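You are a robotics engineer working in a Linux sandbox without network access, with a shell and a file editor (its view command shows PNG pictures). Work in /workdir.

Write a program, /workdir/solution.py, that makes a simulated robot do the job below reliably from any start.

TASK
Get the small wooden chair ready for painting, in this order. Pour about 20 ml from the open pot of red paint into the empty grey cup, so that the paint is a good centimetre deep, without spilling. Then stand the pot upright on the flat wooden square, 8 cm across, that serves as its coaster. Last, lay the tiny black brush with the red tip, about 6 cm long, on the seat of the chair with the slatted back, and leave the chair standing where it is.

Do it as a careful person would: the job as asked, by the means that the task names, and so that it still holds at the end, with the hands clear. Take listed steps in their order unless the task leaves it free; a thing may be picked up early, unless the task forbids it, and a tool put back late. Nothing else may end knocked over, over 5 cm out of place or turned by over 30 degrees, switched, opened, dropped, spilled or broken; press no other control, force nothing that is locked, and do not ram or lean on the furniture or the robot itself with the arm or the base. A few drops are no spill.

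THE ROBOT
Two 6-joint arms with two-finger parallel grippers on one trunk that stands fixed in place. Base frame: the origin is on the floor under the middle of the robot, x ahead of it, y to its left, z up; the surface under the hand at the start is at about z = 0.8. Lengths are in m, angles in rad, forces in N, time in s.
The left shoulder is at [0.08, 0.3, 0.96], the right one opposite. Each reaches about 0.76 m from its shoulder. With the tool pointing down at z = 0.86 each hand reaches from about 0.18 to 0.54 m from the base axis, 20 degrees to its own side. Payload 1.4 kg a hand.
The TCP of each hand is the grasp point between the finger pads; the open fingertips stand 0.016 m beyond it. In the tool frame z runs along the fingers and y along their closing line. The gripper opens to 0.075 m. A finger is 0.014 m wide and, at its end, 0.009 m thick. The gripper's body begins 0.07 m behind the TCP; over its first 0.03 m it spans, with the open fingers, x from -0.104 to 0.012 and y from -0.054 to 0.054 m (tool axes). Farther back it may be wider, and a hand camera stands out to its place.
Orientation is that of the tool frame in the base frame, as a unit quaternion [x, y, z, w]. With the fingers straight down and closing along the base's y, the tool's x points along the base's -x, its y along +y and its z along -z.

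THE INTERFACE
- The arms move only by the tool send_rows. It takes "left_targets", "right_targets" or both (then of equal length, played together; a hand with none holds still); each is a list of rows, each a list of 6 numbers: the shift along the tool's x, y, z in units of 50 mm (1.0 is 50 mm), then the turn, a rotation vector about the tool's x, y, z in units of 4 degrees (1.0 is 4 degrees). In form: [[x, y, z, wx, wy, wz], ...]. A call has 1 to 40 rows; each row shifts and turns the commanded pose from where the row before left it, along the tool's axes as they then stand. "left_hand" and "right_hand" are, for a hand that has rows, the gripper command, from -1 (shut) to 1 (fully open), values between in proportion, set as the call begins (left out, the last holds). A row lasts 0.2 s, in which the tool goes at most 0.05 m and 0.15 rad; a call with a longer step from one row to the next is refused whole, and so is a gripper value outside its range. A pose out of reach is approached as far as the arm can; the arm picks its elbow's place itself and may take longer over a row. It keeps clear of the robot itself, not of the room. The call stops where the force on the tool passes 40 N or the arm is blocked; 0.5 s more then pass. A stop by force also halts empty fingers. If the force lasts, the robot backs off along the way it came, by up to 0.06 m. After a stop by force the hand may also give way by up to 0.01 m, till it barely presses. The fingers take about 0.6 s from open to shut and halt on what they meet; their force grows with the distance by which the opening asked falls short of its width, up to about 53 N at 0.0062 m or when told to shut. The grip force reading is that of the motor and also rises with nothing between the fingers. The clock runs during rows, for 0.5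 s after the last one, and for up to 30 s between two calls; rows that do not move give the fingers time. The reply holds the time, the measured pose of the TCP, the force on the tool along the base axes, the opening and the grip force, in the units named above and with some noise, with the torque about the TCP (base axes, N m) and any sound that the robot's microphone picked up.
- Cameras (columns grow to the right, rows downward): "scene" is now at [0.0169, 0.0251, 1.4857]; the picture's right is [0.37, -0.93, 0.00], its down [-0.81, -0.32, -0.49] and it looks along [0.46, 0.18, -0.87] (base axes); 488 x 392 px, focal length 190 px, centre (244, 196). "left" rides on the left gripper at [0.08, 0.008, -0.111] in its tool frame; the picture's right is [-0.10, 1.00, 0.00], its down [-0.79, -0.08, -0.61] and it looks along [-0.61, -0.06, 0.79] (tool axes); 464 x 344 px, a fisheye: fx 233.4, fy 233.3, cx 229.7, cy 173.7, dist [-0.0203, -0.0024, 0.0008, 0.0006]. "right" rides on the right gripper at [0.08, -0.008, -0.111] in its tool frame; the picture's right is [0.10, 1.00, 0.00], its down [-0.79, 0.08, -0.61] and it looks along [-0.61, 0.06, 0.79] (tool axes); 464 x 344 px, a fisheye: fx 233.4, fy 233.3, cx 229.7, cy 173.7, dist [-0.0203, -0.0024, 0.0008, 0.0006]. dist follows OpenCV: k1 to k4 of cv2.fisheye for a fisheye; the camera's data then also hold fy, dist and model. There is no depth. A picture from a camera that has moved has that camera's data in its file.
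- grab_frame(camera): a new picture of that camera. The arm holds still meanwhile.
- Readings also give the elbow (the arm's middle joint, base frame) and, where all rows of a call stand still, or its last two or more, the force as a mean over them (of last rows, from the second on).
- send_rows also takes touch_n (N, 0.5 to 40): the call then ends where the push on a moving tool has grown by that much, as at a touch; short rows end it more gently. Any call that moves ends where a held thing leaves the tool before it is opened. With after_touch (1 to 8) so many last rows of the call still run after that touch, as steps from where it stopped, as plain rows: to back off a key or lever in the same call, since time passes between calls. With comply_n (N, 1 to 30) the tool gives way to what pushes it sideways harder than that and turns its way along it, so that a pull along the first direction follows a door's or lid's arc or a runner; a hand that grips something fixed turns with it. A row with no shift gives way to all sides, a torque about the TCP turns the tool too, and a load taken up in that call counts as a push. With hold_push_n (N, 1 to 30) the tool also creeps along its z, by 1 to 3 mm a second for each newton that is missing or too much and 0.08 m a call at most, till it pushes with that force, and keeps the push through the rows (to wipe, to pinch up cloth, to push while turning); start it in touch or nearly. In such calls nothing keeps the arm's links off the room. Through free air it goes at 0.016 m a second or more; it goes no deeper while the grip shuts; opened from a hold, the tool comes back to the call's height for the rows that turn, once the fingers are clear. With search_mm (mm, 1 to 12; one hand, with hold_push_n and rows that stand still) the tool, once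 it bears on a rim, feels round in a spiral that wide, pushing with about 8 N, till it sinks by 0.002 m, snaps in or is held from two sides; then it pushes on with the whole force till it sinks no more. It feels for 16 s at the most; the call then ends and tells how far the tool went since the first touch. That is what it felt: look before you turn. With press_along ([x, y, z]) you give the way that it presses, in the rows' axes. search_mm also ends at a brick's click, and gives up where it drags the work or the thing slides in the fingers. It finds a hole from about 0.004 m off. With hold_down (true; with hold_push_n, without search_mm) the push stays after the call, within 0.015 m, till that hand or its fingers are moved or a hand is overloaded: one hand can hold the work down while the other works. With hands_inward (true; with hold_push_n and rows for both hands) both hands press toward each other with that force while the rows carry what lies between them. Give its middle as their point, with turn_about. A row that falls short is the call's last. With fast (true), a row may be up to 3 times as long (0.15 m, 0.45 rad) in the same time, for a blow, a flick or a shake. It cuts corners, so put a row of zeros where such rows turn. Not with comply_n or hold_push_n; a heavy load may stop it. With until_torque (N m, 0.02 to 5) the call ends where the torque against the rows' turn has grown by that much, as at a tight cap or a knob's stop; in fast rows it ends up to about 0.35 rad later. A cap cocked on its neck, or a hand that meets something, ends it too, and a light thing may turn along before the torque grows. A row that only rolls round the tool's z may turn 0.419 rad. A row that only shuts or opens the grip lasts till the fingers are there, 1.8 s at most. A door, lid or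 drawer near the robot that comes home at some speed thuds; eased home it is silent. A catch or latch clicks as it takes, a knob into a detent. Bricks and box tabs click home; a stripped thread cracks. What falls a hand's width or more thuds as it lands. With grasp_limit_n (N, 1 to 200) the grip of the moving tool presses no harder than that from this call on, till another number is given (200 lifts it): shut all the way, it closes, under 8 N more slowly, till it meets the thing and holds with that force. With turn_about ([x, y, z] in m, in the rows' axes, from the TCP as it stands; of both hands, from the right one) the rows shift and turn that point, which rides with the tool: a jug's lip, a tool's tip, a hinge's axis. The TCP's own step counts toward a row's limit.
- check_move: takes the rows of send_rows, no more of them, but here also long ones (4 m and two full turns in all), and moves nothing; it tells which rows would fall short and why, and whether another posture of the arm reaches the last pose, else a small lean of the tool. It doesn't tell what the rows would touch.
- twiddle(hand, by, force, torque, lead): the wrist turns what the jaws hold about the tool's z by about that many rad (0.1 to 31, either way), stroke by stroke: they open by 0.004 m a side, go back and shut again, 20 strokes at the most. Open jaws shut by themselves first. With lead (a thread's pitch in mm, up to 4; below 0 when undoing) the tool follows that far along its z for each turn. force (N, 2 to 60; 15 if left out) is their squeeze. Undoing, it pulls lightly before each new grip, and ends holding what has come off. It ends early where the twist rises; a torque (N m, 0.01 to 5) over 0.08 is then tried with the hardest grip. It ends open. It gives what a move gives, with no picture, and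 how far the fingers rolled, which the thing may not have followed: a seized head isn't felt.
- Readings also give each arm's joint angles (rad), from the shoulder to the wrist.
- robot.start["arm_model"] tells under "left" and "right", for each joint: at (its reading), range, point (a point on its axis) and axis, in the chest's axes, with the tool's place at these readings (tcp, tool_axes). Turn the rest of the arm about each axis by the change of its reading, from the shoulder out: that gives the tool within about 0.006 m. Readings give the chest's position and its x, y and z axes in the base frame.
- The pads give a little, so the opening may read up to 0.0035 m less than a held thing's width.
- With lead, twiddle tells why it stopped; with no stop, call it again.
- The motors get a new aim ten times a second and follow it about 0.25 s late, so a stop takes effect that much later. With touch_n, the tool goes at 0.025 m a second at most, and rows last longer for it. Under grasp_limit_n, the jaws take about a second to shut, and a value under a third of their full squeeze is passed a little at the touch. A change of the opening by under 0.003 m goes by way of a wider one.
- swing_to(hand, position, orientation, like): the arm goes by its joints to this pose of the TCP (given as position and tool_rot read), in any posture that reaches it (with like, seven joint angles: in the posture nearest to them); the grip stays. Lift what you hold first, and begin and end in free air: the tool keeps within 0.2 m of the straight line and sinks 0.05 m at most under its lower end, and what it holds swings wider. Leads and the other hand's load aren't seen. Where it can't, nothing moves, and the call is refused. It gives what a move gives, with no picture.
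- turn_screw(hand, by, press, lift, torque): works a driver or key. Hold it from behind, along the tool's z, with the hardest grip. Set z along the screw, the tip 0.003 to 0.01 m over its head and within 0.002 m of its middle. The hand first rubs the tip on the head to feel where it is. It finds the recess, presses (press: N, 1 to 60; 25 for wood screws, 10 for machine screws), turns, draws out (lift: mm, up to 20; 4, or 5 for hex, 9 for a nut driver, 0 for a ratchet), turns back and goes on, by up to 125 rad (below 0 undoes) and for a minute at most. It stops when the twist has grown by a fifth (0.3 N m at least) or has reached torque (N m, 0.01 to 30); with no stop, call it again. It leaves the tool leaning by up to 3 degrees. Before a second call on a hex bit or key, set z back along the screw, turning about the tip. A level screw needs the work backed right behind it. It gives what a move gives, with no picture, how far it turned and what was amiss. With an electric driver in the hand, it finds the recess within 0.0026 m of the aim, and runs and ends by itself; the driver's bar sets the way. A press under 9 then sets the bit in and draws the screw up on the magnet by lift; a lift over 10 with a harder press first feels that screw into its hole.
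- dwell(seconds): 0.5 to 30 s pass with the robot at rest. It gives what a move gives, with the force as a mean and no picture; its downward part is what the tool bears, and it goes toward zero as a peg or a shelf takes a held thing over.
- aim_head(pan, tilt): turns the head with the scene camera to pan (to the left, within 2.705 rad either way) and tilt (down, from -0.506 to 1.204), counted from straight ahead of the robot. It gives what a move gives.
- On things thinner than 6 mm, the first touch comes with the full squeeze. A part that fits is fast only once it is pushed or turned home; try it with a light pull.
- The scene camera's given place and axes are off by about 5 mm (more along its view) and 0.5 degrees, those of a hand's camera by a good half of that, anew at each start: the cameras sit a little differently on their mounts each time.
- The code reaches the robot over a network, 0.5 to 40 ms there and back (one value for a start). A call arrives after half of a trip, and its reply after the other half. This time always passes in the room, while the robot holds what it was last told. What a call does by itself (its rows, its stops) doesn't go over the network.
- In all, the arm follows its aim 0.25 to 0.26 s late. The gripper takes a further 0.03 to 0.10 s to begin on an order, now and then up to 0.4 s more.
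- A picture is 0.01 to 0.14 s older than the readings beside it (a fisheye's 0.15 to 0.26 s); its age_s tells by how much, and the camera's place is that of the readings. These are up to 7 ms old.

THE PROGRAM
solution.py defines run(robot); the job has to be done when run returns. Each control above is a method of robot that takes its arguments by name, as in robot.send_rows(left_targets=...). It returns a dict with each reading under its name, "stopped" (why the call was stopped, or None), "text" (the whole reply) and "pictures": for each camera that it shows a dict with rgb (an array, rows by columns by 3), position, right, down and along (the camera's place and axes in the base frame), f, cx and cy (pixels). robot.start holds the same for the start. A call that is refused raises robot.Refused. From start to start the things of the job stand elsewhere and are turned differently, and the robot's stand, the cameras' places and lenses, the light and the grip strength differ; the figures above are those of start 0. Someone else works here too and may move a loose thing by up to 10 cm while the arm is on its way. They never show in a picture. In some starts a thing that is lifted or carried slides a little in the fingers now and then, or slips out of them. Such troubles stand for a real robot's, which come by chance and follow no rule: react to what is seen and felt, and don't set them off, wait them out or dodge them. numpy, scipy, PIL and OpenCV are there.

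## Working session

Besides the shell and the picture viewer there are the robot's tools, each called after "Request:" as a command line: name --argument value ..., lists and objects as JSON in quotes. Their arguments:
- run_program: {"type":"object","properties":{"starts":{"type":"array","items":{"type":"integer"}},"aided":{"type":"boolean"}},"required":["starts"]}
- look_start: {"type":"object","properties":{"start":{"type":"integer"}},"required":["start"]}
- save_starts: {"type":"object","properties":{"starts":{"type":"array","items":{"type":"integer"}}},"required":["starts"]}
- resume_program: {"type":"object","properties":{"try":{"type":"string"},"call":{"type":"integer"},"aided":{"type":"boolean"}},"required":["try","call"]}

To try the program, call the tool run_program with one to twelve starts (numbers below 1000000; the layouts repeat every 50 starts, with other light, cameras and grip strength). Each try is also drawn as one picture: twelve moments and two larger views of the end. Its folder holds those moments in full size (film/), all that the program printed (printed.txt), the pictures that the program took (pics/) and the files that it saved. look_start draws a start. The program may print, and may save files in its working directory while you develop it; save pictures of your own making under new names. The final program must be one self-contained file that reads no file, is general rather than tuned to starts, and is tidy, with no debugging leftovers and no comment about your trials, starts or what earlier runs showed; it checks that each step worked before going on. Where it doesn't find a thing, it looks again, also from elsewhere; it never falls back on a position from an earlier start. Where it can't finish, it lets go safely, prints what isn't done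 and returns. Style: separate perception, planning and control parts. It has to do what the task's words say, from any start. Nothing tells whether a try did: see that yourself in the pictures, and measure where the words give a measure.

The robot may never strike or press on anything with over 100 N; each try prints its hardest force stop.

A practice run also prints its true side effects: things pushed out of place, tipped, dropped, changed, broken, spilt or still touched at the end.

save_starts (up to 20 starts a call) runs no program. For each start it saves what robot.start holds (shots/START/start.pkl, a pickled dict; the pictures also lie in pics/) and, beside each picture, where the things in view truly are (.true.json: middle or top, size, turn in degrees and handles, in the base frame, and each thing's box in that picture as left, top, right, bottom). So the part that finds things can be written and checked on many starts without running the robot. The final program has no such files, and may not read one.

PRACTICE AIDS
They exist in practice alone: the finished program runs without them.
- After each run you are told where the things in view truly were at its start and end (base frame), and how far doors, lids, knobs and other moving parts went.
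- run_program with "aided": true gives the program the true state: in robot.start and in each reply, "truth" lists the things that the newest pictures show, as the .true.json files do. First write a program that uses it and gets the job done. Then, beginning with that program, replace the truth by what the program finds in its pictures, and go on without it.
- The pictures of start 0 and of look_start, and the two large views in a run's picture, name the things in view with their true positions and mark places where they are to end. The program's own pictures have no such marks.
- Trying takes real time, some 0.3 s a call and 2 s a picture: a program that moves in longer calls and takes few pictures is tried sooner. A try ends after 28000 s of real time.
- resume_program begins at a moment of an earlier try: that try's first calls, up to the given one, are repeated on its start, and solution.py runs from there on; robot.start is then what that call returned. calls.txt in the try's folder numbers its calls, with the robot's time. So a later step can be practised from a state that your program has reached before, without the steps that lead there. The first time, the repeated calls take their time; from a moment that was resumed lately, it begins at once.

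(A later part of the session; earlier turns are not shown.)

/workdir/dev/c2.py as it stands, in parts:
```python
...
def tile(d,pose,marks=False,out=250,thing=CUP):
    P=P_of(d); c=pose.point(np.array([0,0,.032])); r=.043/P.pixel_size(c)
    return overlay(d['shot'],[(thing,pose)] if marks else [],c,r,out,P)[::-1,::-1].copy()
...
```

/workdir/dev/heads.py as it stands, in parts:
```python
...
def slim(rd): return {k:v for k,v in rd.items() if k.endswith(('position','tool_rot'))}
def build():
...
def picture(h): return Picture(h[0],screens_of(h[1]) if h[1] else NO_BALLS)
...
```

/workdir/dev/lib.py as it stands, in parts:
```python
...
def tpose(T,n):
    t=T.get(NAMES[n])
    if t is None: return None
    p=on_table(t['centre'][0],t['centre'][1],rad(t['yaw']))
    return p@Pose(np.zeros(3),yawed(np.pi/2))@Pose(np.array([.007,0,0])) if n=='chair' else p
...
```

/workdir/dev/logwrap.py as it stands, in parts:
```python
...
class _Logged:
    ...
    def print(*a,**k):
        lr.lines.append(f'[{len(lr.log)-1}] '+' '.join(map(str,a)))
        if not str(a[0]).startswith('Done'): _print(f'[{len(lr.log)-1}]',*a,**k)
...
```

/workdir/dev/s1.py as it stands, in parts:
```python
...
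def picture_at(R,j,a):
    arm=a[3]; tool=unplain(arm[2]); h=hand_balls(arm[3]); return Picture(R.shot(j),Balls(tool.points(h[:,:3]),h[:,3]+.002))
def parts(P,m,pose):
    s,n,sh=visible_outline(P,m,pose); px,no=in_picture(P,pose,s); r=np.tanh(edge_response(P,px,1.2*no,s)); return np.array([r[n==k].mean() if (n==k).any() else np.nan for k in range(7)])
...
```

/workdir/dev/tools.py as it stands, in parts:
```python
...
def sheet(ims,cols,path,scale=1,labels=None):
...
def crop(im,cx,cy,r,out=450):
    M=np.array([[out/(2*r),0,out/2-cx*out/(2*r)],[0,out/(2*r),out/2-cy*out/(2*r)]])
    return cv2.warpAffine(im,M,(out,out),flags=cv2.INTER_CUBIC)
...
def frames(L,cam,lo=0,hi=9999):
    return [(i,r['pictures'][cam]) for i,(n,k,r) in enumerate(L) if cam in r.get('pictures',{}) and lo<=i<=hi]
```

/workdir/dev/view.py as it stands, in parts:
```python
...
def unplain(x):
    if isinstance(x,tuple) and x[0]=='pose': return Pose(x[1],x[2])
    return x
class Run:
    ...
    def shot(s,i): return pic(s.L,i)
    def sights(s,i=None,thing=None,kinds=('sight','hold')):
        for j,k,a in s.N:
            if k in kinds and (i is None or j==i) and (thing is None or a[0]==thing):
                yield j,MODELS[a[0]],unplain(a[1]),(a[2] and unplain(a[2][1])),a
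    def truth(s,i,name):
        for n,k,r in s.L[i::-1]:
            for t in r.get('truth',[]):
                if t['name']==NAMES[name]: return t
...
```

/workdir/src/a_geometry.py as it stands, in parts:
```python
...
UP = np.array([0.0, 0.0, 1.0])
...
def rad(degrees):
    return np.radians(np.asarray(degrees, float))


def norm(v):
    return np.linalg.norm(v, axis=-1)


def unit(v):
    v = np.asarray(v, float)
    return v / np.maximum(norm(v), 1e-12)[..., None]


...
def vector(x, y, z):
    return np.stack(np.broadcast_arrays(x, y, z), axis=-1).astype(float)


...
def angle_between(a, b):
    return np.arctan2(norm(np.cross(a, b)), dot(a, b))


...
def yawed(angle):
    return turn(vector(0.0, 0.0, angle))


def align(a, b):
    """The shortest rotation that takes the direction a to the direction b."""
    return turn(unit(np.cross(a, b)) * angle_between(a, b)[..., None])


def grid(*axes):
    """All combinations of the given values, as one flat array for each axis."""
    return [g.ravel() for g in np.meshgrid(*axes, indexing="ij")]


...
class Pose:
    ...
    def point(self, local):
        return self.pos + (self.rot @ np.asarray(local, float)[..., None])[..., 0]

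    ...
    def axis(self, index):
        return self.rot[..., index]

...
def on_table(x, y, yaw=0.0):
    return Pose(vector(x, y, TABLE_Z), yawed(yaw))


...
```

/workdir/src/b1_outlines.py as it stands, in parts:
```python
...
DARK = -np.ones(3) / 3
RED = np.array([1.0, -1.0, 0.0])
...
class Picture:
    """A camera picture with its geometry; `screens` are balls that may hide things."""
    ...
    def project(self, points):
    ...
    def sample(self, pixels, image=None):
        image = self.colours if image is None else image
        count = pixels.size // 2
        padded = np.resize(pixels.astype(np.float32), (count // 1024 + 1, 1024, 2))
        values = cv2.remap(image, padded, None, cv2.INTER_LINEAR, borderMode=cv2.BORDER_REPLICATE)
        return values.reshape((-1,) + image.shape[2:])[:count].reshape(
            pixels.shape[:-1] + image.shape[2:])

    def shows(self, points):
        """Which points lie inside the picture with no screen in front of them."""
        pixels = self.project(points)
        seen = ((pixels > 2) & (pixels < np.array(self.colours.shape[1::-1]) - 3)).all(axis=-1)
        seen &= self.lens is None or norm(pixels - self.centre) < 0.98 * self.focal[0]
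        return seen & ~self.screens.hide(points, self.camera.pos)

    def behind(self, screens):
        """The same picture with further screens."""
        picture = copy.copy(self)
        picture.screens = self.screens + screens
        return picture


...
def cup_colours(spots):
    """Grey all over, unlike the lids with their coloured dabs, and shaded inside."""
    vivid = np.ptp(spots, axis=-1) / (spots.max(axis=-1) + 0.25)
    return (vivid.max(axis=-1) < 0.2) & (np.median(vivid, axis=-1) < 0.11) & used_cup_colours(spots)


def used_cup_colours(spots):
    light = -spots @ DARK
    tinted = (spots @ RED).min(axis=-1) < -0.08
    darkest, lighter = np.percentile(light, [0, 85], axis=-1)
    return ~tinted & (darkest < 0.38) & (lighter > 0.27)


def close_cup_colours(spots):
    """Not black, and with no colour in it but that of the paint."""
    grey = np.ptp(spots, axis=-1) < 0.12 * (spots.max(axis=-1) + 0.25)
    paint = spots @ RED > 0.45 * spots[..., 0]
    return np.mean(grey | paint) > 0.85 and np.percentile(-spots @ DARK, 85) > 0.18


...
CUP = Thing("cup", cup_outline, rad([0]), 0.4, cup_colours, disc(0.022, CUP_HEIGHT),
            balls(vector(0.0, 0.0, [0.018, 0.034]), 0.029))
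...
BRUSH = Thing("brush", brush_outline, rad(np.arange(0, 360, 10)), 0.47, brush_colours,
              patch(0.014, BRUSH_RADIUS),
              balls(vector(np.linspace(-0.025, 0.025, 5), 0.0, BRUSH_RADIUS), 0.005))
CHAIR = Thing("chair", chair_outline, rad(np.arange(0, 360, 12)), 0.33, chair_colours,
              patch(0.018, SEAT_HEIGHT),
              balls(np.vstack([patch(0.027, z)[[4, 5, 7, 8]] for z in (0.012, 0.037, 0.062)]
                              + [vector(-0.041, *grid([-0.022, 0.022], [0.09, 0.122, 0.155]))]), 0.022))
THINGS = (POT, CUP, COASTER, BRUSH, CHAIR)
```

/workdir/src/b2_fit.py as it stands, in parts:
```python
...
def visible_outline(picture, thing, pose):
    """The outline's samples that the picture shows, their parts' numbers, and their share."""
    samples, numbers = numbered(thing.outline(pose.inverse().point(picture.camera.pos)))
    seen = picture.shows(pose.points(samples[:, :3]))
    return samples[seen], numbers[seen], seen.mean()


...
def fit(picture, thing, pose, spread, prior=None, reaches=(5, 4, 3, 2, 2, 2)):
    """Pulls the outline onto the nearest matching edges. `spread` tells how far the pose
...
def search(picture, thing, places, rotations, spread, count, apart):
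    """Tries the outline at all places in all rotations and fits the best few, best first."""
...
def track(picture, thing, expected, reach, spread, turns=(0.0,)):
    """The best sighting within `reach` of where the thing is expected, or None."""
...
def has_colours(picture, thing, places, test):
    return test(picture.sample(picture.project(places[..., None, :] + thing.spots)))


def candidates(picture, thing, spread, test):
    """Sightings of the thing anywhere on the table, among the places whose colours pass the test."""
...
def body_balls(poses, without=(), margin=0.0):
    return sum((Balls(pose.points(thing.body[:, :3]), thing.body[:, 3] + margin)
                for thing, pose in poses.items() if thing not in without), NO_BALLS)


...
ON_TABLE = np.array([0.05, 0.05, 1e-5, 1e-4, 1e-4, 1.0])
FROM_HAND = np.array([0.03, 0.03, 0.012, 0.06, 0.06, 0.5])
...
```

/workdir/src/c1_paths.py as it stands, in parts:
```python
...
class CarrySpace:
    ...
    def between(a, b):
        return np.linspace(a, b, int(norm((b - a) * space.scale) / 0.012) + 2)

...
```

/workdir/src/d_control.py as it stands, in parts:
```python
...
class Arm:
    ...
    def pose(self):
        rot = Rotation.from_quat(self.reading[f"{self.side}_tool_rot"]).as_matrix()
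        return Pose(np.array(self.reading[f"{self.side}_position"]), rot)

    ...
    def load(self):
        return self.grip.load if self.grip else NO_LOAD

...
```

```bash
cd /workdir && python - <<'EOF'
from dev.ed import *
between('b2_fit.py','def track(','def has_colours','''def track(picture, thing, expected, reach, spread, turns=(0.0,)):
    """The best sighting within `reach` of where the thing is expected, or None."""
    frame = align(UP, unit(picture.camera.pos - expected.point(thing.middle)))
    across = np.arange(-reach, reach + 0.001, 0.002)
    offsets = vector(*grid(across, across, 0.0))
    offsets = offsets[norm(offsets) < reach + 0.001]
    depths = [0.0, -reach / 2, reach / 2] if reach > 0.025 and thing is not BRUSH else [0.0]
    found = [s for depth in depths for s in search(picture, thing, expected.pos + (offsets + depth * UP) @ frame.T,
                                                   yawed(np.array(turns)) @ expected.rot, spread, 5, 0.0035)]
    found = sorted(found, key=lambda sighting: -sighting.merit)[:6]
    found = [fit(picture, thing, s.pose, spread, expected, reaches=(3, 2, 2)) for s in found]
    best = max(found, default=None, key=lambda sighting: sighting.merit * np.exp(
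        -(angle_between(sighting.pose.axis(2), expected.axis(2)) / 0.3) ** 2))
    return best if best and best.score > thing.least_score else None


''')
EOF
export OMP_NUM_THREADS=1 OPENBLAS_NUM_THREADS=1; time python -m dev.t1 x chair,pot,cup,coaster 3; cat > dev/x.py <<'EOF'
from dev.s1 import *
R=Run('015_start14')
for j,m,e,p,a in R.sights(262,'chair'):
    P=picture_at(R,j,a); s=track(P,CHAIR,e,.036,FROM_HAND,rad([0,-12,12])); print(s and (s.score,(s.pose.pos-e.pos)*1000))
EOF
python -m dev.x
```

```text
chair 33 ref [0.458 0.566] err [0.681 1.646] t 5.1 bad: 76:0.65/0.00/99
pot 48 ref [0.428 0.562] err [1.048 2.142] t 0.6 bad: 
cup 48 ref [0.469 0.74 ] err [1.863 5.459] t 0.6 bad: 60:0.74/0.75/18 61:0.72/0.75/15 61:0.72/0.73/13 63:0.47/0.41/20
coaster 36 ref [0.45 0.81] err [1.348 5.161] t 0.4 bad: 3:0.86/0.70/8 25:0.45/0.00/99
(np.float64(0.4423734918105965), array([ -5.798, -18.792,  19.926]))
real	2m11.307s
user	4m15.435s
sys	0m3.251s
```

```bash
cd /workdir && awk -F'[][]' '$2>=10 && $2<=32' runs/015_start13/notes.txt | cut -c1-130; echo; awk -F'[][]' '$2>=95 && $2<=202' runs/015_start15/notes.txt | grep -v travel | cut -c1-130
```

```text
[11] sight pot 0.60 vis 1.00 d[5.6,2.4,1.6] r[-1.6,2.2,0.1] w75.1
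[13] sight pot 0.60 vis 1.00 d[4.3,2.6,2.7] r[-0.1,-0.,0.] w75.1
[18] hold pot 0.60 vis 0.90 d[0.4,-2.3,1.1] r[0.1,0.7,-0.] w45.6
[18] travel 45. 41.1 98.6
[20] hold pot 0.47 vis 0.90 d[-0.1,-0.2,-0.] r[0.1,-0.1,0.] w45.6
[20] sight cup 0.73 vis 0.77 d[-7.1,-22.1,-20.9] r[-1.2,5.7,0.] w45.6
[20] replan 0.7 12.
[20] travel 45. 52.6 52.6
[22] hold pot 0.48 vis 0.91 d[-0.4,-0.4,-0.3] r[0.1,0.1,0.1] w45.6
[22] sight cup 0.67 vis 1.00 d[7.5,5.2,1.2] r[-1.,1.2,0.1] w45.6
[22] Trying again: the way leads out of the right arm's reach.
[24] scene cup[576.,-1.,-21.] coaster[568.,-215.,7.] brush[427.,169.,172.] chair[496.,310.,179.]
[24] fetch pot right pitch 11 lean -0 stop [0.44,0.,0.8]
[24] travel 45. 77.3 77.3

[104] touch [0.1,-0.9,4.2]
[105] eased [-0.1,-1.1,5.3]
[108] sight pot 0.54 vis 1.00 d[0.2,-1.1,-4.7] r[-0.3,0.3,-0.] w74.9
[112] scene cup[483.,41.,-14.] coaster[728.,13.,-34.] brush[534.,188.,-93.] chair[534.,429.,-133.] pot[440.,-208.,36.]
[112] fetch pot left pitch 56 lean 0 stop None
[115] sight pot 0.60 vis 1.00 d[-5.4,-18.8,18.5] r[-0.8,-1.,-0.] w75.2
[115] replan 0.4 0.
[117] sight pot 0.63 vis 1.00 d[-2.1,1.3,-0.] r[-0.3,-0.2,-0.] w75.2
[119] sight pot 0.40 vis 1.00 d[-1.1,1.1,-0.3] r[-0.5,-0.5,0.] w75.2
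[125] Trying again: the left arm stopped: stopped in row 7 (left hand): the held thing left the tool; the commanded pose is now th
[129] scene cup[483.,41.,-14.] coaster[728.,13.,-33.] brush[534.,188.,-92.] chair[534.,429.,-134.] pot[426.,-184.,-18.]
[130] scene cup[483.,41.,-14.] coaster[728.,13.,-33.] brush[534.,188.,-93.] chair[534.,429.,-134.] pot[426.,-184.,-18.]
[130] fetch pot left pitch 56 lean 0 stop None
[133] sight pot 0.58 vis 1.00 d[-5.5,-18.1,17.9] r[-0.7,-1.1,-0.] w75.1
[133] replan 0.4 0.
[135] sight pot 0.63 vis 1.00 d[-2.1,0.6,-0.2] r[-0.2,-0.1,-0.] w75.1
[137] sight pot 0.40 vis 1.00 d[-0.9,1.2,0.] r[-1.,-0.7,-0.] w75.1
[142] hold pot 0.41 vis 0.88 d[-1.6,-1.5,-0.3] r[1.2,0.8,0.] w44.8
[144] hold pot 0.39 vis 0.89 d[-0.5,-0.,-0.1] r[-0.1,0.2,-0.] w44.8
[144] sight coaster 0.83 vis 1.00 d[3.7,-11.5,16.9] r[-0.3,-2.,0.5] w44.8
[144] replan 0.0411 0.
[146] hold pot 0.43 vis 0.88 d[-1.6,1.2,1.8] r[-2.6,-4.9,-0.1] w44.8
[146] sight coaster 0.69 vis 1.00 d[-3.4,-4.5,-0.5] r[0.4,-0.6,-0.3] w44.8
[148] hold pot 0.48 vis 0.88 d[-0.2,-0.1,0.1] r[-0.3,-0.4,-0.] w44.8
[148] sight coaster 0.35 vis 0.79 d[-0.6,-0.7,-1.1] r[0.1,0.3,-0.2] w44.8
[154] touch [1.7,-1.2,2.7]
[155] eased [0.6,-0.4,5.2]
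[158] sight pot 0.37 vis 1.00 d[-2.5,0.7,-1.9] r[-1.3,-1.4,-0.1] w74.6
[159] on coaster [1.1,-0.9,13.] 1.9
[159] Done: standing the pot on its coaster.
[162] scene cup[483.,41.,-14.] coaster[729.,13.,-32.] brush[534.,188.,-92.] chair[534.,429.,-134.] pot[729.,9.,-24.]
[162] fetch brush left pitch 0 lean 0 stop None
[165] sight brush 0.96 vis 1.00 d[1.7,-5.1,-2.3] r[0.,-0.,-0.6] w21.5
[165] replan 0.9 0.
[167] sight brush 0.95 vis 1.00 d[-2.8,-0.6,-0.1] r[0.2,-0.,-0.4] w21.5
[169] sight brush 0.91 vis 1.00 d[-1.,0.2,1.3] r[0.7,-0.,0.4] w21.5
[180] hold brush 0.96 vis 0.50 d[0.1,-0.7,-0.] r[0.,-0.,-0.] w3.4
[183] hold brush 0.98 vis 0.47 d[-1.1,-2.1,-0.4] r[-0.,-0.,0.1] w3.4
[183] sight chair 0.56 vis 0.95 d[3.4,-3.9,2.4] r[2.5,0.5,0.3] w3.4
[183] replan 0.5 0.
[185] hold brush 0.97 vis 0.47 d[-0.2,-0.,-0.] r[-0.,0.,-0.1] w3.4
[185] sight chair 0.56 vis 0.93 d[-1.5,-3.9,-1.9] r[0.5,-1.3,0.8] w3.4
[187] hold brush 0.96 vis 0.47 d[0.1,0.3,0.1] r[-0.,0.,-0.1] w3.4
[187] sight chair 0.51 vis 0.94 d[0.7,-1.1,0.9] r[-0.8,1.2,-1.5] w3.4
[194] touch [-0.5,0.1,3.4]
[195] eased [-1.5,-0.3,4.1]
[198] sight brush 0.96 vis 1.00 d[-4.5,-2.5,-2.7] r[-0.1,-0.1,0.9] w17.3
[199] on seat [16.8,-1.8,70.8] -119.1
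[199] Done: laying the brush on the chair.
```

```bash
cd /workdir && awk -F'[][]' '$2<=100 || ($2>=150 && $2<=165) || ($2>=215 && $2<=253)' runs/015_start1/notes.txt | grep -v 'travel\|hold pot\|sight pot' | cut -c1-130
```

```text
[6] scene pot[562.,-224.,-5.] cup[439.,78.,-10.] coaster[626.,-128.,-45.] brush[604.,76.,13.] chair[567.,170.,122.]
[6] fetch pot right pitch 5 lean 0 stop None
[9] replan 0.4 6.
[20] sight cup 0.73 vis 1.00 d[28.2,12.6,-3.8] r[-0.7,2.,0.] w46.2
[20] Trying again: the cup is not where it was expected.
[22] scene coaster[626.,-128.,-45.] brush[604.,76.,13.] chair[567.,170.,122.]
[25] scene coaster[626.,-128.,-44.] brush[605.,76.,14.] chair[567.,170.,122.] cup[452.,42.,-15.]
[25] fetch pot right pitch 5 lean 1 stop None
[27] sight cup 0.72 vis 1.00 d[12.3,46.5,-3.8] r[-0.9,1.7,-0.] w46.2
[27] Trying again: the cup is not where it was expected.
[29] scene coaster[626.,-128.,-44.] brush[605.,76.,14.] chair[567.,170.,122.]
[32] scene coaster[626.,-128.,-44.] brush[605.,76.,15.] chair[567.,170.,122.] cup[714.,127.,-10.]
[32] fetch pot right pitch 5 lean 1 stop [0.47,-0.09,0.8]
[48] touch [1.4,0.1,2.7]
[49] eased [1.4,0.1,4.2]
[56] scene coaster[626.,-128.,-45.] brush[604.,76.,14.] chair[567.,170.,122.] cup[714.,127.,-10.] pot[464.,-92.,-48.]
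[56] fetch pot left pitch 36 lean 0 stop None
[59] replan 0.5 0.
[73] sight cup 0.48 vis 0.58 d[21.1,41.3,-0.3] r[0.1,-0.3,-0.] w45.4
[73] Trying again: the cup is not where it was expected.
[75] scene coaster[625.,-129.,-45.] brush[604.,76.,14.] chair[568.,169.,121.]
[79] scene coaster[626.,-128.,-45.] brush[605.,76.,14.] chair[567.,170.,122.] cup[575.,98.,-11.]
[79] Trying again: there is no way to bring the pot to the cup.
[80] scene coaster[626.,-129.,-44.] brush[605.,76.,14.] chair[567.,170.,122.]
[81] scene coaster[626.,-128.,-44.] brush[605.,76.,14.] chair[567.,170.,122.]
[83] scene coaster[626.,-128.,-44.] brush[605.,76.,14.] chair[567.,170.,122.]
[85] scene coaster[626.,-128.,-44.] brush[605.,76.,14.] chair[567.,170.,122.] cup[460.,90.,-7.]
[85] fetch pot left pitch 36 lean -0 stop [0.44,0.24,0.8]
[99] touch [3.5,-0.1,3.]
[100] eased [3.4,-0.,3.9]
[151] tilt [59.3,59.4]
[154] sight cup 0.84 vis 1.00 d[0.5,2.6,-1.2] r[1.,0.1,0.] w46.0
[154] tilt [18.,17.8]
[156] sight cup 0.82 vis 1.00 d[0.2,1.2,-0.6] r[0.6,0.,0.] w46.0
[156] depth 59.4 19.6 19.3
[158] Done: pouring the paint.
[159] scene coaster[625.,-129.,-45.] brush[604.,75.,15.] chair[567.,170.,120.] cup[458.,84.,-7.]
[160] scene coaster[625.,-129.,-45.] brush[604.,75.,15.] chair[567.,170.,120.] cup[458.,84.,-7.]
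[160] Trying again: there is no way to bring the pot to the coaster.
[162] scene brush[604.,75.,15.] chair[567.,170.,120.] cup[458.,84.,-7.]
[165] scene brush[604.,76.,17.] chair[567.,170.,121.] cup[458.,85.,-7.] coaster[626.,-129.,-45.]
[218] on coaster [0.6,0.9,8.3] 1.2
[218] Done: standing the pot on its coaster.
[221] scene brush[604.,76.,17.] chair[567.,170.,121.] cup[458.,84.,-7.] coaster[625.,-131.,-46.] pot[625.,-130.,18.]
[221] fetch brush left pitch 41 lean 8 stop None
[224] sight brush 0.84 vis 1.00 d[18.5,-7.1,3.4] r[0.2,-0.6,-0.9] w22.1
[224] replan 0.0168 0.
[226] sight brush 0.85 vis 1.00 d[0.2,8.1,-2.5] r[0.2,-0.7,0.2] w22.1
[228] sight brush 0.81 vis 1.00 d[3.7,1.7,-0.7] r[0.2,-0.9,0.4] w22.1
[238] hold brush NONE w0.0
[238] Trying again: the brush is not in the hand.
[243] scene chair[567.,170.,121.] cup[458.,84.,-7.] coaster[625.,-131.,-47.] pot[625.,-130.,18.] brush[602.,73.,9.]
[243] Trying again: there is no way to bring the brush to the chair.
[244] scene cup[458.,84.,-7.] coaster[624.,-131.,-47.] pot[625.,-130.,18.] brush[539.,184.,17.]
[245] scene cup[458.,84.,-7.] coaster[624.,-131.,-47.] pot[625.,-130.,18.] brush[539.,184.,17.]
[247] scene cup[458.,84.,-7.] coaster[624.,-131.,-47.] pot[625.,-130.,18.] brush[539.,184.,17.]
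[249] scene cup[458.,84.,-7.] coaster[624.,-131.,-47.] pot[625.,-130.,18.] brush[539.,184.,17.]
[251] scene cup[458.,84.,-7.] coaster[624.,-131.,-47.] pot[625.,-130.,18.] brush[539.,184.,17.] chair[573.,149.,5.]
[251] Trying again: there is no way to bring the brush to the chair.
[253] scene cup[458.,84.,-7.] coaster[625.,-131.,-46.] pot[625.,-129.,18.] brush[675.,173.,-165.]
cpu 367
```

```bash
cd /workdir && cat > dev/x.py <<'EOF'
from dev.view import *
R=Run('015_start1'); 
def z(i,c,r=45): 
    sh=R.shot(i); u=Picture(sh).project(np.array(c)); im=crop(sh['rgb'],u[0],u[1],r,320); return im if sh['rgb'].shape[0]!=344 else im[::-1,::-1].copy()
tiles=[z(6,[.5,.1,.82],35),R.tile(20,70),z(85,[.5,.1,.82],35),R.tile(224,110),R.tile(228,110),R.tile(238,110,marks=False)]
R=Run('015_start15'); tiles+=[R.tile(119,110),z(129,[.43,-.19,.82],35)]
sheet(tiles,4,'pics/a.png',labels=[6,20,85,224,228,238,'15:119','15:129'])
for i in range(119,130):
    n,k,r=R.L[i]; t=[t for t in r.get('truth',[]) if t['name']=='pot of red paint']; print(i,n,r.get('left_position'),r.get('left_gripper_width'),r.get('left_grasp_force'),t and t[0]['centre'])
EOF
python -m dev.x
```

```text
119 grab_frame None None None [0.436, -0.21, 0.823]
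120 send_rows [0.4279, -0.2205, 0.859] 0.0752 0.0 [0.436, -0.21, 0.823]
121 send_rows [0.425, -0.2161, 0.8515] 0.0752 0.0 [0.436, -0.21, 0.823]
122 send_rows [0.4268, -0.2172, 0.8537] 0.0752 0.0 [0.436, -0.21, 0.823]
123 send_rows [0.4282, -0.2184, 0.8559] 0.0452 29.9 [0.435, -0.21, 0.824]
124 send_rows [0.427, -0.2157, 0.865] 0.0452 30.2 [0.434, -0.208, 0.832]
125 send_rows [0.4101, -0.191, 0.8919] 0.0148 0.1 [0.423, -0.186, 0.823]
126 send_rows [0.388, -0.1613, 0.9184] 0.0002 16.5 [0.423, -0.186, 0.823]
127 send_rows [0.3881, -0.1617, 0.9794] 0.0002 16.1 [0.423, -0.186, 0.823]
128 send_rows [0.1489, 0.4982, 1.0052] 0.0002 16.1 [0.423, -0.186, 0.823]
129 grab_frame None None None [0.423, -0.186, 0.823]
```

View /workdir/pics/a.png

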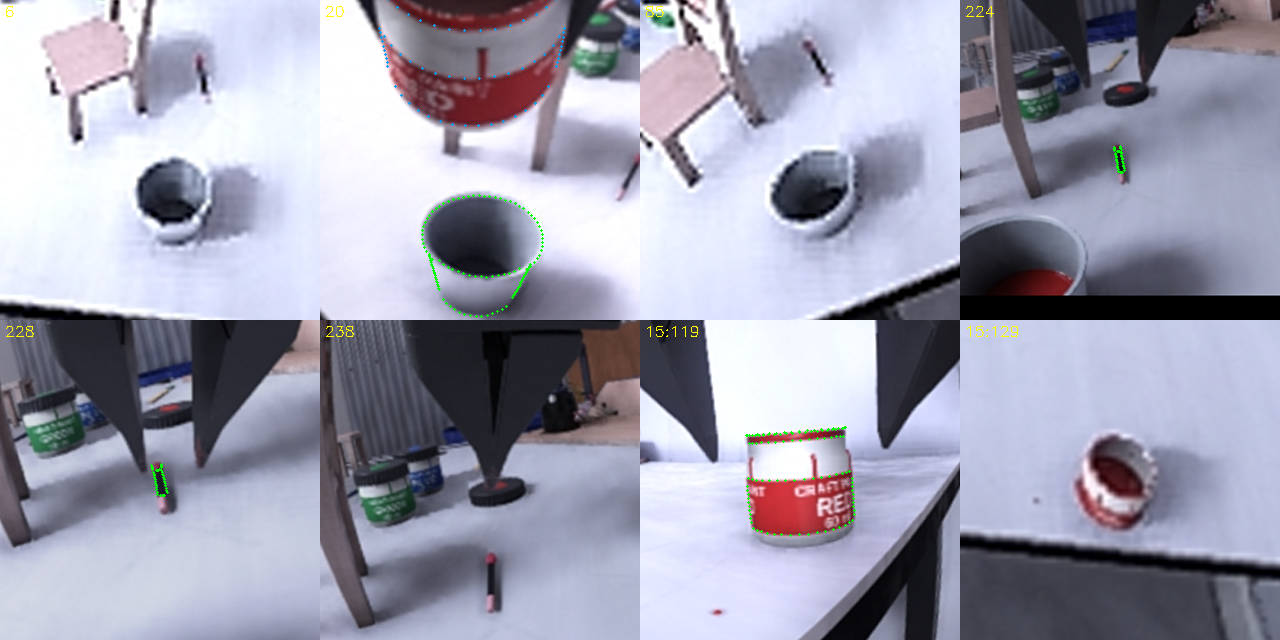

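```bash
cd /workdir && cat > dev/x.py <<'EOF'
from dev.s1 import *
R=Run('015_start1')
for j,m,e,p,a in R.sights(20,'cup'):
    P=picture_at(R,j,a); spots=P.sample(P.project(p.pos+CUP.spots)); v=np.ptp(spots,axis=-1)/(spots.max(-1)+.25); print(np.percentile(v,[10,50,85,100]),np.percentile(-spots@DARK,[0,50,85]),spots[:3])
for i in range(228,238):
    n,k,r=R.L[i]; t={t['name'][:6]:t['centre'] for t in r.get('truth',[])}; print(i,n,r.get('left_position'),r.get('left_gripper_width'),r.get('left_contact_force'),t.get('stubby'),t.get('paint '))
print([ (j,unplain(a[2][1]).pos) for j,m,e,p,a in R.sights(None,'brush') if a[2] and 220<j<230])
tiles=[]
for i in (6,85):
    P=Picture(R.shot(i)); C=candidates(P,CUP,ON_TABLE,cup_colours); print([(s.pose.pos[:2],round(s.score,2)) for s in C])
    s=fit(P,CUP,on_table(.458,.085),ON_TABLE); print('true',s.pose.pos,s.score,parts(P,CUP,s.pose)[:2],has_colours(P,CUP,s.pose.pos,cup_colours))
    spots=P.sample(P.project(s.pose.pos+CUP.spots)); v=np.ptp(spots,axis=-1)/(spots.max(-1)+.25); print(np.percentile(v,[10,50,85,100]),np.percentile(-spots@DARK,[0,50,85]),(spots@RED).min())
EOF
python -m dev.x
```

```text
[0.095 0.112 0.121 0.131] [0.075 0.221 0.347] [[0.142 0.147 0.183]
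 [0.142 0.148 0.185]
 [0.145 0.154 0.19 ]]
228 grab_frame None None None [0.61, 0.081, 0.802] [0.466, 0.088, 0.823]
229 send_rows [0.6186, 0.0717, 0.825] 0.0221 [-8.1, 3.6, 0.5] [0.61, 0.081, 0.802] [0.466, 0.088, 0.823]
230 send_rows [0.6136, 0.0723, 0.8256] 0.0221 [5.4, -3.1, -0.7] [0.61, 0.081, 0.802] [0.466, 0.088, 0.823]
231 send_rows [0.6161, 0.0718, 0.8231] 0.0221 [-4.3, 1.6, 0.9] [0.61, 0.081, 0.802] [0.466, 0.088, 0.823]
232 send_rows [0.6152, 0.0707, 0.8229] 0.0221 [-0.1, -0.1, 2.1] [0.61, 0.081, 0.802] [0.466, 0.088, 0.823]
233 send_rows [0.6157, 0.0723, 0.8239] 0.0221 [5.4, -3.2, -0.1] [0.61, 0.081, 0.802] [0.466, 0.088, 0.823]
234 send_rows [0.6156, 0.0724, 0.8239] 0.0221 [5.9, -2.5, -0.8] [0.61, 0.081, 0.802] [0.466, 0.088, 0.823]
235 send_rows [0.616, 0.0711, 0.8296] 0.0 [-6.5, 3.2, -0.4] [0.609, 0.078, 0.802] [0.466, 0.088, 0.823]
236 send_rows [0.6173, 0.0698, 0.8493] 0.0 [-3.1, 1.8, -1.4] [0.609, 0.078, 0.802] [0.466, 0.088, 0.823]
237 send_rows [0.5921, 0.0577, 0.8758] 0.0 [10.6, -7.8, -0.1] [0.609, 0.078, 0.802] [0.466, 0.088, 0.823]
[(224, array([0.623, 0.069, 0.803])), (226, array([0.623, 0.077, 0.801])), (228, array([0.627, 0.079, 0.8  ]))]
[(array([0.439, 0.078]), np.float64(0.64)), (array([0.452, 0.042]), np.float64(0.58)), (array([0.443, 0.067]), np.float64(0.52)), (array([0.714, 0.126]), np.float64(0.49)), (array([0.575, 0.097]), np.float64(0.48)), (array([0.582, 0.097]), np.float64(0.44))]
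true [0.458 0.084 0.8  ] 0.9530439177827718 [1.    0.908] False
[0.103 0.13  0.142 0.175] [0.099 0.248 0.571] -0.031510233879089355
[(array([0.46, 0.09]), np.float64(0.92)), (array([0.452, 0.033]), np.float64(0.82)), (array([0.44 , 0.081]), np.float64(0.72)), (array([0.443, 0.067]), np.float64(0.51)), (array([0.426, 0.082]), np.float64(0.51)), (array([0.579, 0.1  ]), np.float64(0.46)), (array([0.575, 0.098]), np.float64(0.44))]
true [0.46  0.089 0.8  ] 0.9191154966162948 [1.    0.844] True
[0.066 0.087 0.094 0.115] [0.087 0.237 0.524] -0.03074824810028076
```

```bash
cd /workdir && cat dev/heads.py dev/p1.py; ls shots; cat dev/collect.py | head -40
```

```text
from dev.view import *
import os
def screens_of(rd):
    b=NO_BALLS
    for s in SIDES:
        p=Pose(np.array(rd[f'{s}_position']),Rotation.from_quat(rd[f'{s}_tool_rot']).as_matrix()); b=b+arm_obstacle(s,inverse(s,p),.075)
    return b
def alltruth(L,upto):
    T={}
    for n,k,r in L[:upto+1]:
        for t in r.get('truth',[]): T[t['name']]=t
    for n,k,r in L[upto+1:]:
        for t in r.get('truth',[]): T.setdefault(t['name'],t)
    return T
def slim(rd): return {k:v for k,v in rd.items() if k.endswith(('position','tool_rot'))}
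def build():
    H=pickle.load(open('dev/heads.pkl','rb')) if os.path.exists('dev/heads.pkl') else {}
    if not H:
        from dev.data import D
        for s in D: H[f'D{s}']=(D[s]['scene'],None,D[s]['truth'])
        for s in range(20): st=load(s); H[f'S{s}']=(st['pictures']['scene'],slim(st),truth(s))
    for d in sorted(glob.glob('runs/*/notes.txt')):
        name=d.split('/')[1]
        if name in H: continue
        L=logpics(name)
        if 'truth' not in L[0][2]: continue
        i,sh=frames(L,'scene',1)[0]; H[name]=(sh,None,alltruth(L,i))
    pickle.dump(H,open('dev/heads.pkl','wb')); return H
def picture(h): return Picture(h[0],screens_of(h[1]) if h[1] else NO_BALLS)
if __name__=='__main__': print(len(build()))
from dev.heads import *
import dev.lib as lib
from multiprocessing import Pool
H=build(); WHICH=[MODELS[n] for n in sys.argv[1].split(',')] if len(sys.argv)>1 and sys.argv[1]!='all' else THINGS
def test(k):
    h=H[k]; P=picture(h); T=h[2]; out={}; sc=Scene()
    TP={t:tpose(T,t.name) for t in THINGS if tpose(T,t.name) is not None}
    for t in WHICH:
        tp=TP.get(t)
        if tp is None or visible_outline(P,t,tp)[2]<.9: continue
        C=candidates(P,t,ON_TABLE,t.colours); C=[replace(s,score=s.score*sc.credit(t,s.pose)) for s in C]
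        ok=lambda x:norm(x.pose.pos-tp.pos)<.028 and (t is not CHAIR or abs(wrap(x.pose.yaw-tp.yaw))<.4)
        good=[x for x in C if ok(x)]; bad=[x for x in C if not ok(x) and assign(P.camera.pos,{t:[x]},[(a,b) for a,b in TP.items() if a is not t])]
        bad.sort(key=lambda x:-x.merit)
        out[t.name]=(max([x.merit for x in good]+[0]),max([x.merit for x in bad]+[0]),bad and np.round([*bad[0].pose.pos[:2],np.degrees(wrap(bad[0].pose.yaw-tp.yaw))],2))
    return k,out
if __name__=='__main__':
    keys=[k for k in H if len(sys.argv)<3 or k[0] in sys.argv[2]]
    with Pool(2) as p: res=p.map(test,keys,1)
    for t in WHICH:
        v=[(k,)+o[t.name] for k,o in res if t.name in o]; g=np.array([x[1] for x in v]); b=np.array([x[2] for x in v])
        print(t.name,len(v),'true pct',np.percentile(g,[0,10,50]),'rival pct',np.percentile(b,[50,90,100]),'least',t.least_score)
        for x in v:
            if x[1]<max(x[2]+.1,t.least_score+.03): print('   ',x[0],'%.2f %.2f'%x[1:3],x[3])
0
1
10
11
12
13
14
15
16
17
18
19
2
3
4
5
6
7
8
9

def run(robot):
    arms={s:Arm(robot,s) for s in SIDES}
    robot.aim_head(pan=0.15,tilt=0.93)
    for s,a in arms.items():
        a.follow(plan_rise(s,a.pose,1.03))
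        a.follow(plan_path(JointSpace(s),Checker(s,[Block(Pose(np.array([.6,0,.8])),(.3,1,.18))]),a.pose,parked_pose(s)))
    robot.grab_frame(camera='scene')
    N={'pot':'pot of red paint','cup':'paint mixing cup','coaster':'seat blank','brush':'stubby brush','chair':'small wooden chair'}
    def T(n):
        t=robot.truth(N[n]); return None if t is None else on_table(t['centre'][0],t['centre'][1],rad(t['yaw']))
    def obst(s):
        o=[TableTop,WORKSPACE_EDGE]+ROBOT_STAND+[Post(T('pot').pos,.025,.047),Post(T('cup').pos,.031,.047),Post(T('coaster').pos,.048,.01)]
        c=T('chair'); c=c@Pose(np.zeros(3),yawed(np.pi/2))@Pose(np.array([.007,0,0])); o+=chair_obstacles(c)
        b=arms['left' if s=='right' else 'right']; return o+[arm_obstacle(b.side,b.joints,.075)],c
    rng=np.random.default_rng(int(abs(robot.start['left_position'][0])*1e5))
    def visit(s,target,dists,pit,rolls,width,label,tilt=0.0):
        a=arms[s]; o,_=obst(s); ch=Checker(s,o)
        if abs(a.opening-width)>.005: a.set_opening(width)
        az0=azimuth_of(target-shoulder_axis(s))
        for d in dists:
            n=400; R=tool_rotation(az0+rng.uniform(-.6,.6,n),rad(rng.uniform(*pit,n)),rad(rng.uniform(*rolls,n)))
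            P=Pose(target-d*R[...,2]+UP*0.015+tilt*d*R[...,0],R); sl,ro=ch.screened(P); ok=np.flatnonzero((sl>.01)&(ro>.03))
            if not len(ok): print('no view',label,d); continue
            g=P[ok[0]]; path=plan_path(JointSpace(s),ch,a.pose,g)
            if path is None: print('no path',label); continue
            a.follow(path); e0=a.pose.pos-g.pos; n0=len(robot.log); a.settle(g); 
            0 and print(label,d,'err',np.round(e0*1000,1),'->',np.round((a.pose.pos-g.pos)*1000,1),len(robot.log)-n0,'band',np.round(a.band*1000),'bias',np.round(a.bias*1000))
            robot.grab_frame(camera=s); robot.notes.append((len(robot.log)-1,label))
    visit('right',T('pot').pos+UP*.027,[.13,.065],(10,50),(-5,5),.075,'pot')
    visit('right',T('coaster').pos+UP*.03,[.09,.04],(10,55),(-5,5),.075,'coaster')
    visit('right',T('cup').pos+UP*.07,[.05,.0],(35,75),(-5,5),.075,'cup')
    a=arms['right']; a.follow(plan_path(JointSpace('right'),Checker('right',obst('right')[0]),a.pose,parked_pose('right')))
    visit('left',T('cup').pos+UP*.03,[.15],(15,45),(-90,90),.035,'cup')
    if T('brush') is not None: visit('left',T('brush').pos+UP*.016,[.12,.035],(0,30),(-100,100),.035,'brush')
    visit('left',obst('left')[1].pos+UP*.086,[.15,.08,.03],(0,35),(-110,110),.035,'chair')
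```

Request:
save_starts --starts '[50,51,52,53,54,55,56,57,58,59,60,61,62,63,64,65,66,67,68,69]'

```text
shots/50: start.pkl, pics/000_scene.true.json, pics/000_right.true.json, pics/000_left.true.json
shots/51: start.pkl, pics/000_scene.true.json, pics/000_right.true.json, pics/000_left.true.json
shots/52: start.pkl, pics/000_scene.true.json, pics/000_right.true.json, pics/000_left.true.json
shots/53: start.pkl, pics/000_scene.true.json, pics/000_right.true.json, pics/000_left.true.json
shots/54: start.pkl, pics/000_scene.true.json, pics/000_right.true.json, pics/000_left.true.json
shots/55: start.pkl, pics/000_scene.true.json, pics/000_right.true.json, pics/000_left.true.json
shots/56: start.pkl, pics/000_scene.true.json, pics/000_right.true.json, pics/000_left.true.json
shots/57: start.pkl, pics/000_scene.true.json, pics/000_right.true.json, pics/000_left.true.json
shots/58: start.pkl, pics/000_scene.true.json, pics/000_right.true.json, pics/000_left.true.json
shots/59: start.pkl, pics/000_scene.true.json, pics/000_right.true.json, pics/000_left.true.json
shots/60: start.pkl, pics/000_scene.true.json, pics/000_right.true.json, pics/000_left.true.json
shots/61: start.pkl, pics/000_scene.true.json, pics/000_right.true.json, pics/000_left.true.json
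shots/62: start.pkl, pics/000_scene.true.json, pics/000_right.true.json, pics/000_left.true.json
shots/63: start.pkl, pics/000_scene.true.json, pics/000_right.true.json, pics/000_left.true.json
shots/64: start.pkl, pics/000_scene.true.json, pics/000_right.true.json, pics/000_left.true.json
shots/65: start.pkl, pics/000_scene.true.json, pics/000_right.true.json, pics/000_left.true.json
shots/66: start.pkl, pics/000_scene.true.json, pics/000_right.true.json, pics/000_left.true.json
shots/67: start.pkl, pics/000_scene.true.json, pics/000_right.true.json, pics/000_left.true.json
shots/68: start.pkl, pics/000_scene.true.json, pics/000_right.true.json, pics/000_left.true.json
shots/69: start.pkl, pics/000_scene.true.json, pics/000_right.true.json, pics/000_left.true.json
```

Request:
save_starts --starts '[100,101,102,103,104,105,106,107,108,109,110,111,112,113,114,115,116,117,118,119]'

```text
shots/100: start.pkl, pics/000_scene.true.json, pics/000_right.true.json, pics/000_left.true.json
shots/101: start.pkl, pics/000_scene.true.json, pics/000_right.true.json, pics/000_left.true.json
shots/102: start.pkl, pics/000_scene.true.json, pics/000_right.true.json, pics/000_left.true.json
shots/103: start.pkl, pics/000_scene.true.json, pics/000_right.true.json, pics/000_left.true.json
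shots/104: start.pkl, pics/000_scene.true.json, pics/000_right.true.json, pics/000_left.true.json
shots/105: start.pkl, pics/000_scene.true.json, pics/000_right.true.json, pics/000_left.true.json
shots/106: start.pkl, pics/000_scene.true.json, pics/000_right.true.json, pics/000_left.true.json
shots/107: start.pkl, pics/000_scene.true.json, pics/000_right.true.json, pics/000_left.true.json
shots/108: start.pkl, pics/000_scene.true.json, pics/000_right.true.json, pics/000_left.true.json
shots/109: start.pkl, pics/000_scene.true.json, pics/000_right.true.json, pics/000_left.true.json
shots/110: start.pkl, pics/000_scene.true.json, pics/000_right.true.json, pics/000_left.true.json
shots/111: start.pkl, pics/000_scene.true.json, pics/000_right.true.json, pics/000_left.true.json
shots/112: start.pkl, pics/000_scene.true.json, pics/000_right.true.json, pics/000_left.true.json
shots/113: start.pkl, pics/000_scene.true.json, pics/000_right.true.json, pics/000_left.true.json
shots/114: start.pkl, pics/000_scene.true.json, pics/000_right.true.json, pics/000_left.true.json
shots/115: start.pkl, pics/000_scene.true.json, pics/000_right.true.json, pics/000_left.true.json
shots/116: start.pkl, pics/000_scene.true.json, pics/000_right.true.json, pics/000_left.true.json
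shots/117: start.pkl, pics/000_scene.true.json, pics/000_right.true.json, pics/000_left.true.json
shots/118: start.pkl, pics/000_scene.true.json, pics/000_right.true.json, pics/000_left.true.json
shots/119: start.pkl, pics/000_scene.true.json, pics/000_right.true.json, pics/000_left.true.json
```

Request:
save_starts --starts '[150,151,152,153,154,155,156,157,158,159,160,161,162,163,164,165,166,167,168,169]'

```text
shots/150: start.pkl, pics/000_scene.true.json, pics/000_right.true.json, pics/000_left.true.json
shots/151: start.pkl, pics/000_scene.true.json, pics/000_right.true.json, pics/000_left.true.json
shots/152: start.pkl, pics/000_scene.true.json, pics/000_right.true.json, pics/000_left.true.json
shots/153: start.pkl, pics/000_scene.true.json, pics/000_right.true.json, pics/000_left.true.json
shots/154: start.pkl, pics/000_scene.true.json, pics/000_right.true.json, pics/000_left.true.json
shots/155: start.pkl, pics/000_scene.true.json, pics/000_right.true.json, pics/000_left.true.json
shots/156: start.pkl, pics/000_scene.true.json, pics/000_right.true.json, pics/000_left.true.json
shots/157: start.pkl, pics/000_scene.true.json, pics/000_right.true.json, pics/000_left.true.json
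shots/158: start.pkl, pics/000_scene.true.json, pics/000_right.true.json, pics/000_left.true.json
shots/159: start.pkl, pics/000_scene.true.json, pics/000_right.true.json, pics/000_left.true.json
shots/160: start.pkl, pics/000_scene.true.json, pics/000_right.true.json, pics/000_left.true.json
shots/161: start.pkl, pics/000_scene.true.json, pics/000_right.true.json, pics/000_left.true.json
shots/162: start.pkl, pics/000_scene.true.json, pics/000_right.true.json, pics/000_left.true.json
shots/163: start.pkl, pics/000_scene.true.json, pics/000_right.true.json, pics/000_left.true.json
shots/164: start.pkl, pics/000_scene.true.json, pics/000_right.true.json, pics/000_left.true.json
shots/165: start.pkl, pics/000_scene.true.json, pics/000_right.true.json, pics/000_left.true.json
shots/166: start.pkl, pics/000_scene.true.json, pics/000_right.true.json, pics/000_left.true.json
shots/167: start.pkl, pics/000_scene.true.json, pics/000_right.true.json, pics/000_left.true.json
shots/168: start.pkl, pics/000_scene.true.json, pics/000_right.true.json, pics/000_left.true.json
shots/169: start.pkl, pics/000_scene.true.json, pics/000_right.true.json, pics/000_left.true.json
```

```bash
cd /workdir && python - <<'EOF'
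s=open('dev/heads.py').read()
s=s.replace("    for d in sorted(glob.glob('runs/*/notes.txt')):","    for s in sorted(map(int,os.listdir('shots'))):\n        if f'S{s}' not in H: st=load(s); H[f'S{s}']=(st['pictures']['scene'],slim(st),truth(s))\n    for d in sorted(glob.glob('runs/*/notes.txt')):")
s=s.replace("i,sh=frames(L,'scene',1)[0]; H[name]","\n        if not frames(L,'scene',1): continue\n        i,sh=frames(L,'scene',1)[0]; H[name]")
open('dev/heads.py','w').write(s)
EOF
cat > dev/p3.py <<'EOF'
# colour statistics of the true things in head pictures
from dev.heads import *
from multiprocessing import Pool
H=build()
def one(k):
    h=H[k]; P=picture(h); out={}
    TP={t:tpose(h[2],t.name) for t in THINGS if tpose(h[2],t.name) is not None}
    for t,tp in TP.items():
        V=P.behind(body_balls({a:b for a,b in TP.items() if a is not t}))
        if visible_outline(V,t,tp)[2]<.9 or not V.shows(tp.pos+t.spots).all(): continue
        o=vector(*grid(*[np.arange(-.022,.023,.002)]*2),0)
        F=search(P,t,tp.pos+o,tp.rot[None],ON_TABLE,3,.008)
        if not F: out[t.name]=(0,False,None); continue
        s=F[0]; near=vector([0,-1,1,0,0],[0,0,0,-1,1],0)*.002
        out[t.name]=(s.score,has_colours(P,t,s.pose.pos+near,t.colours).any(),P.sample(P.project(s.pose.pos+t.spots)),(s.pose.pos-tp.pos)[:2])
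    return k,out
if __name__=='__main__':
    with Pool(2) as p: res=p.map(one,list(H),4)
    pickle.dump(res,open('dev/colours.pkl','wb'))
    for t in THINGS:
        v=[(k,)+o[t.name] for k,o in res if t.name in o]; sc=np.array([x[1] for x in v])
        print(t.name,len(v),np.percentile(sc,[0,3,10,50]),'gate fails',[x[0] for x in v if not x[2]],'low',[(x[0],float(round(x[1],2))) for x in v if x[1]<t.least_score+.03])
    S=np.array([o['cup'][2] for k,o in res if 'cup' in o]); v=np.ptp(S,axis=-1)/(S.max(-1)+.25); l=-S@DARK
    for n,x in [('vmax',v.max(1)),('vmed',np.median(v,1)),('dark',l.min(1)),('l85',np.percentile(l,85,1)),('red',(S@RED).min(1))]: print(n,np.percentile(x,[0,3,50,97,100]))
EOF
export OMP_NUM_THREADS=1 OPENBLAS_NUM_THREADS=1; time python -m dev.p3
```

```text
pot 110 [0.397 0.438 0.46  0.507] gate fails [] low []
cup 110 [0.748 0.757 0.792 0.904] gate fails ['D1', '015_start1'] low []
coaster 90 [0.407 0.788 0.891 0.929] gate fails [] low []
brush 102 [0.351 0.373 0.456 0.658] gate fails [] low [('D8', 0.48), ('S12', 0.35), ('S14', 0.44), ('009_start12', 0.37), ('010_start12', 0.37), ('S51', 0.49), ('S54', 0.37), ('S62', 0.46), ('S64', 0.39), ('S65', 0.44), ('S151', 0.38), ('S159', 0.49), ('S162', 0.43), ('S164', 0.46), ('S165', 0.42)]
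chair 54 [0.341 0.396 0.46  0.627] gate fails [] low [('011_start14', 0.34)]
vmax [0.031 0.043 0.081 0.154 0.182]
vmed [0.019 0.023 0.046 0.102 0.13 ]
dark [0.029 0.05  0.098 0.132 0.227]
l85 [0.317 0.333 0.56  0.701 0.73 ]
red [-0.057 -0.042 -0.029 -0.019 -0.014]
real	0m31.505s
user	0m58.970s
sys	0m0.702s
```

```bash
cd /workdir && python - <<'EOF'
from dev.ed import *
sub('b1_outlines.py','(vivid.max(axis=-1) < 0.2) & (np.median(vivid, axis=-1) < 0.11)','(vivid.max(axis=-1) < 0.25) & (np.median(vivid, axis=-1) < 0.18)')
sub('b1_outlines.py','(darkest < 0.38) & (lighter > 0.27)','(darkest < 0.38) & (lighter > 0.24)')
sub('b1_outlines.py','< 0.12 * (spots.max(axis=-1) + 0.25)','< 0.19 * (spots.max(axis=-1) + 0.25)')
EOF
export OMP_NUM_THREADS=1 OPENBLAS_NUM_THREADS=1; time python -m dev.p1 cup,pot,coaster
```

```text
cup 110 true pct [0.746 0.795 0.903] rival pct [0.601 0.708 0.863] least 0.4
    S62 0.79 0.76 [  0.43  -0.01 169.01]
    S165 0.76 0.66 [  0.45   0.03 -87.39]
    011_start14 0.89 0.80 [  0.64   0.05 -70.22]
    015_start13 0.75 0.66 [ 0.57 -0.05 39.77]
pot 110 true pct [0.398 0.461 0.507] rival pct [0.17  0.194 0.218] least 0.3
coaster 90 true pct [0.383 0.796 0.928] rival pct [0.    0.    0.697] least 0.35
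real	1m20.754s
user	2m26.048s
sys	0m11.062s
```

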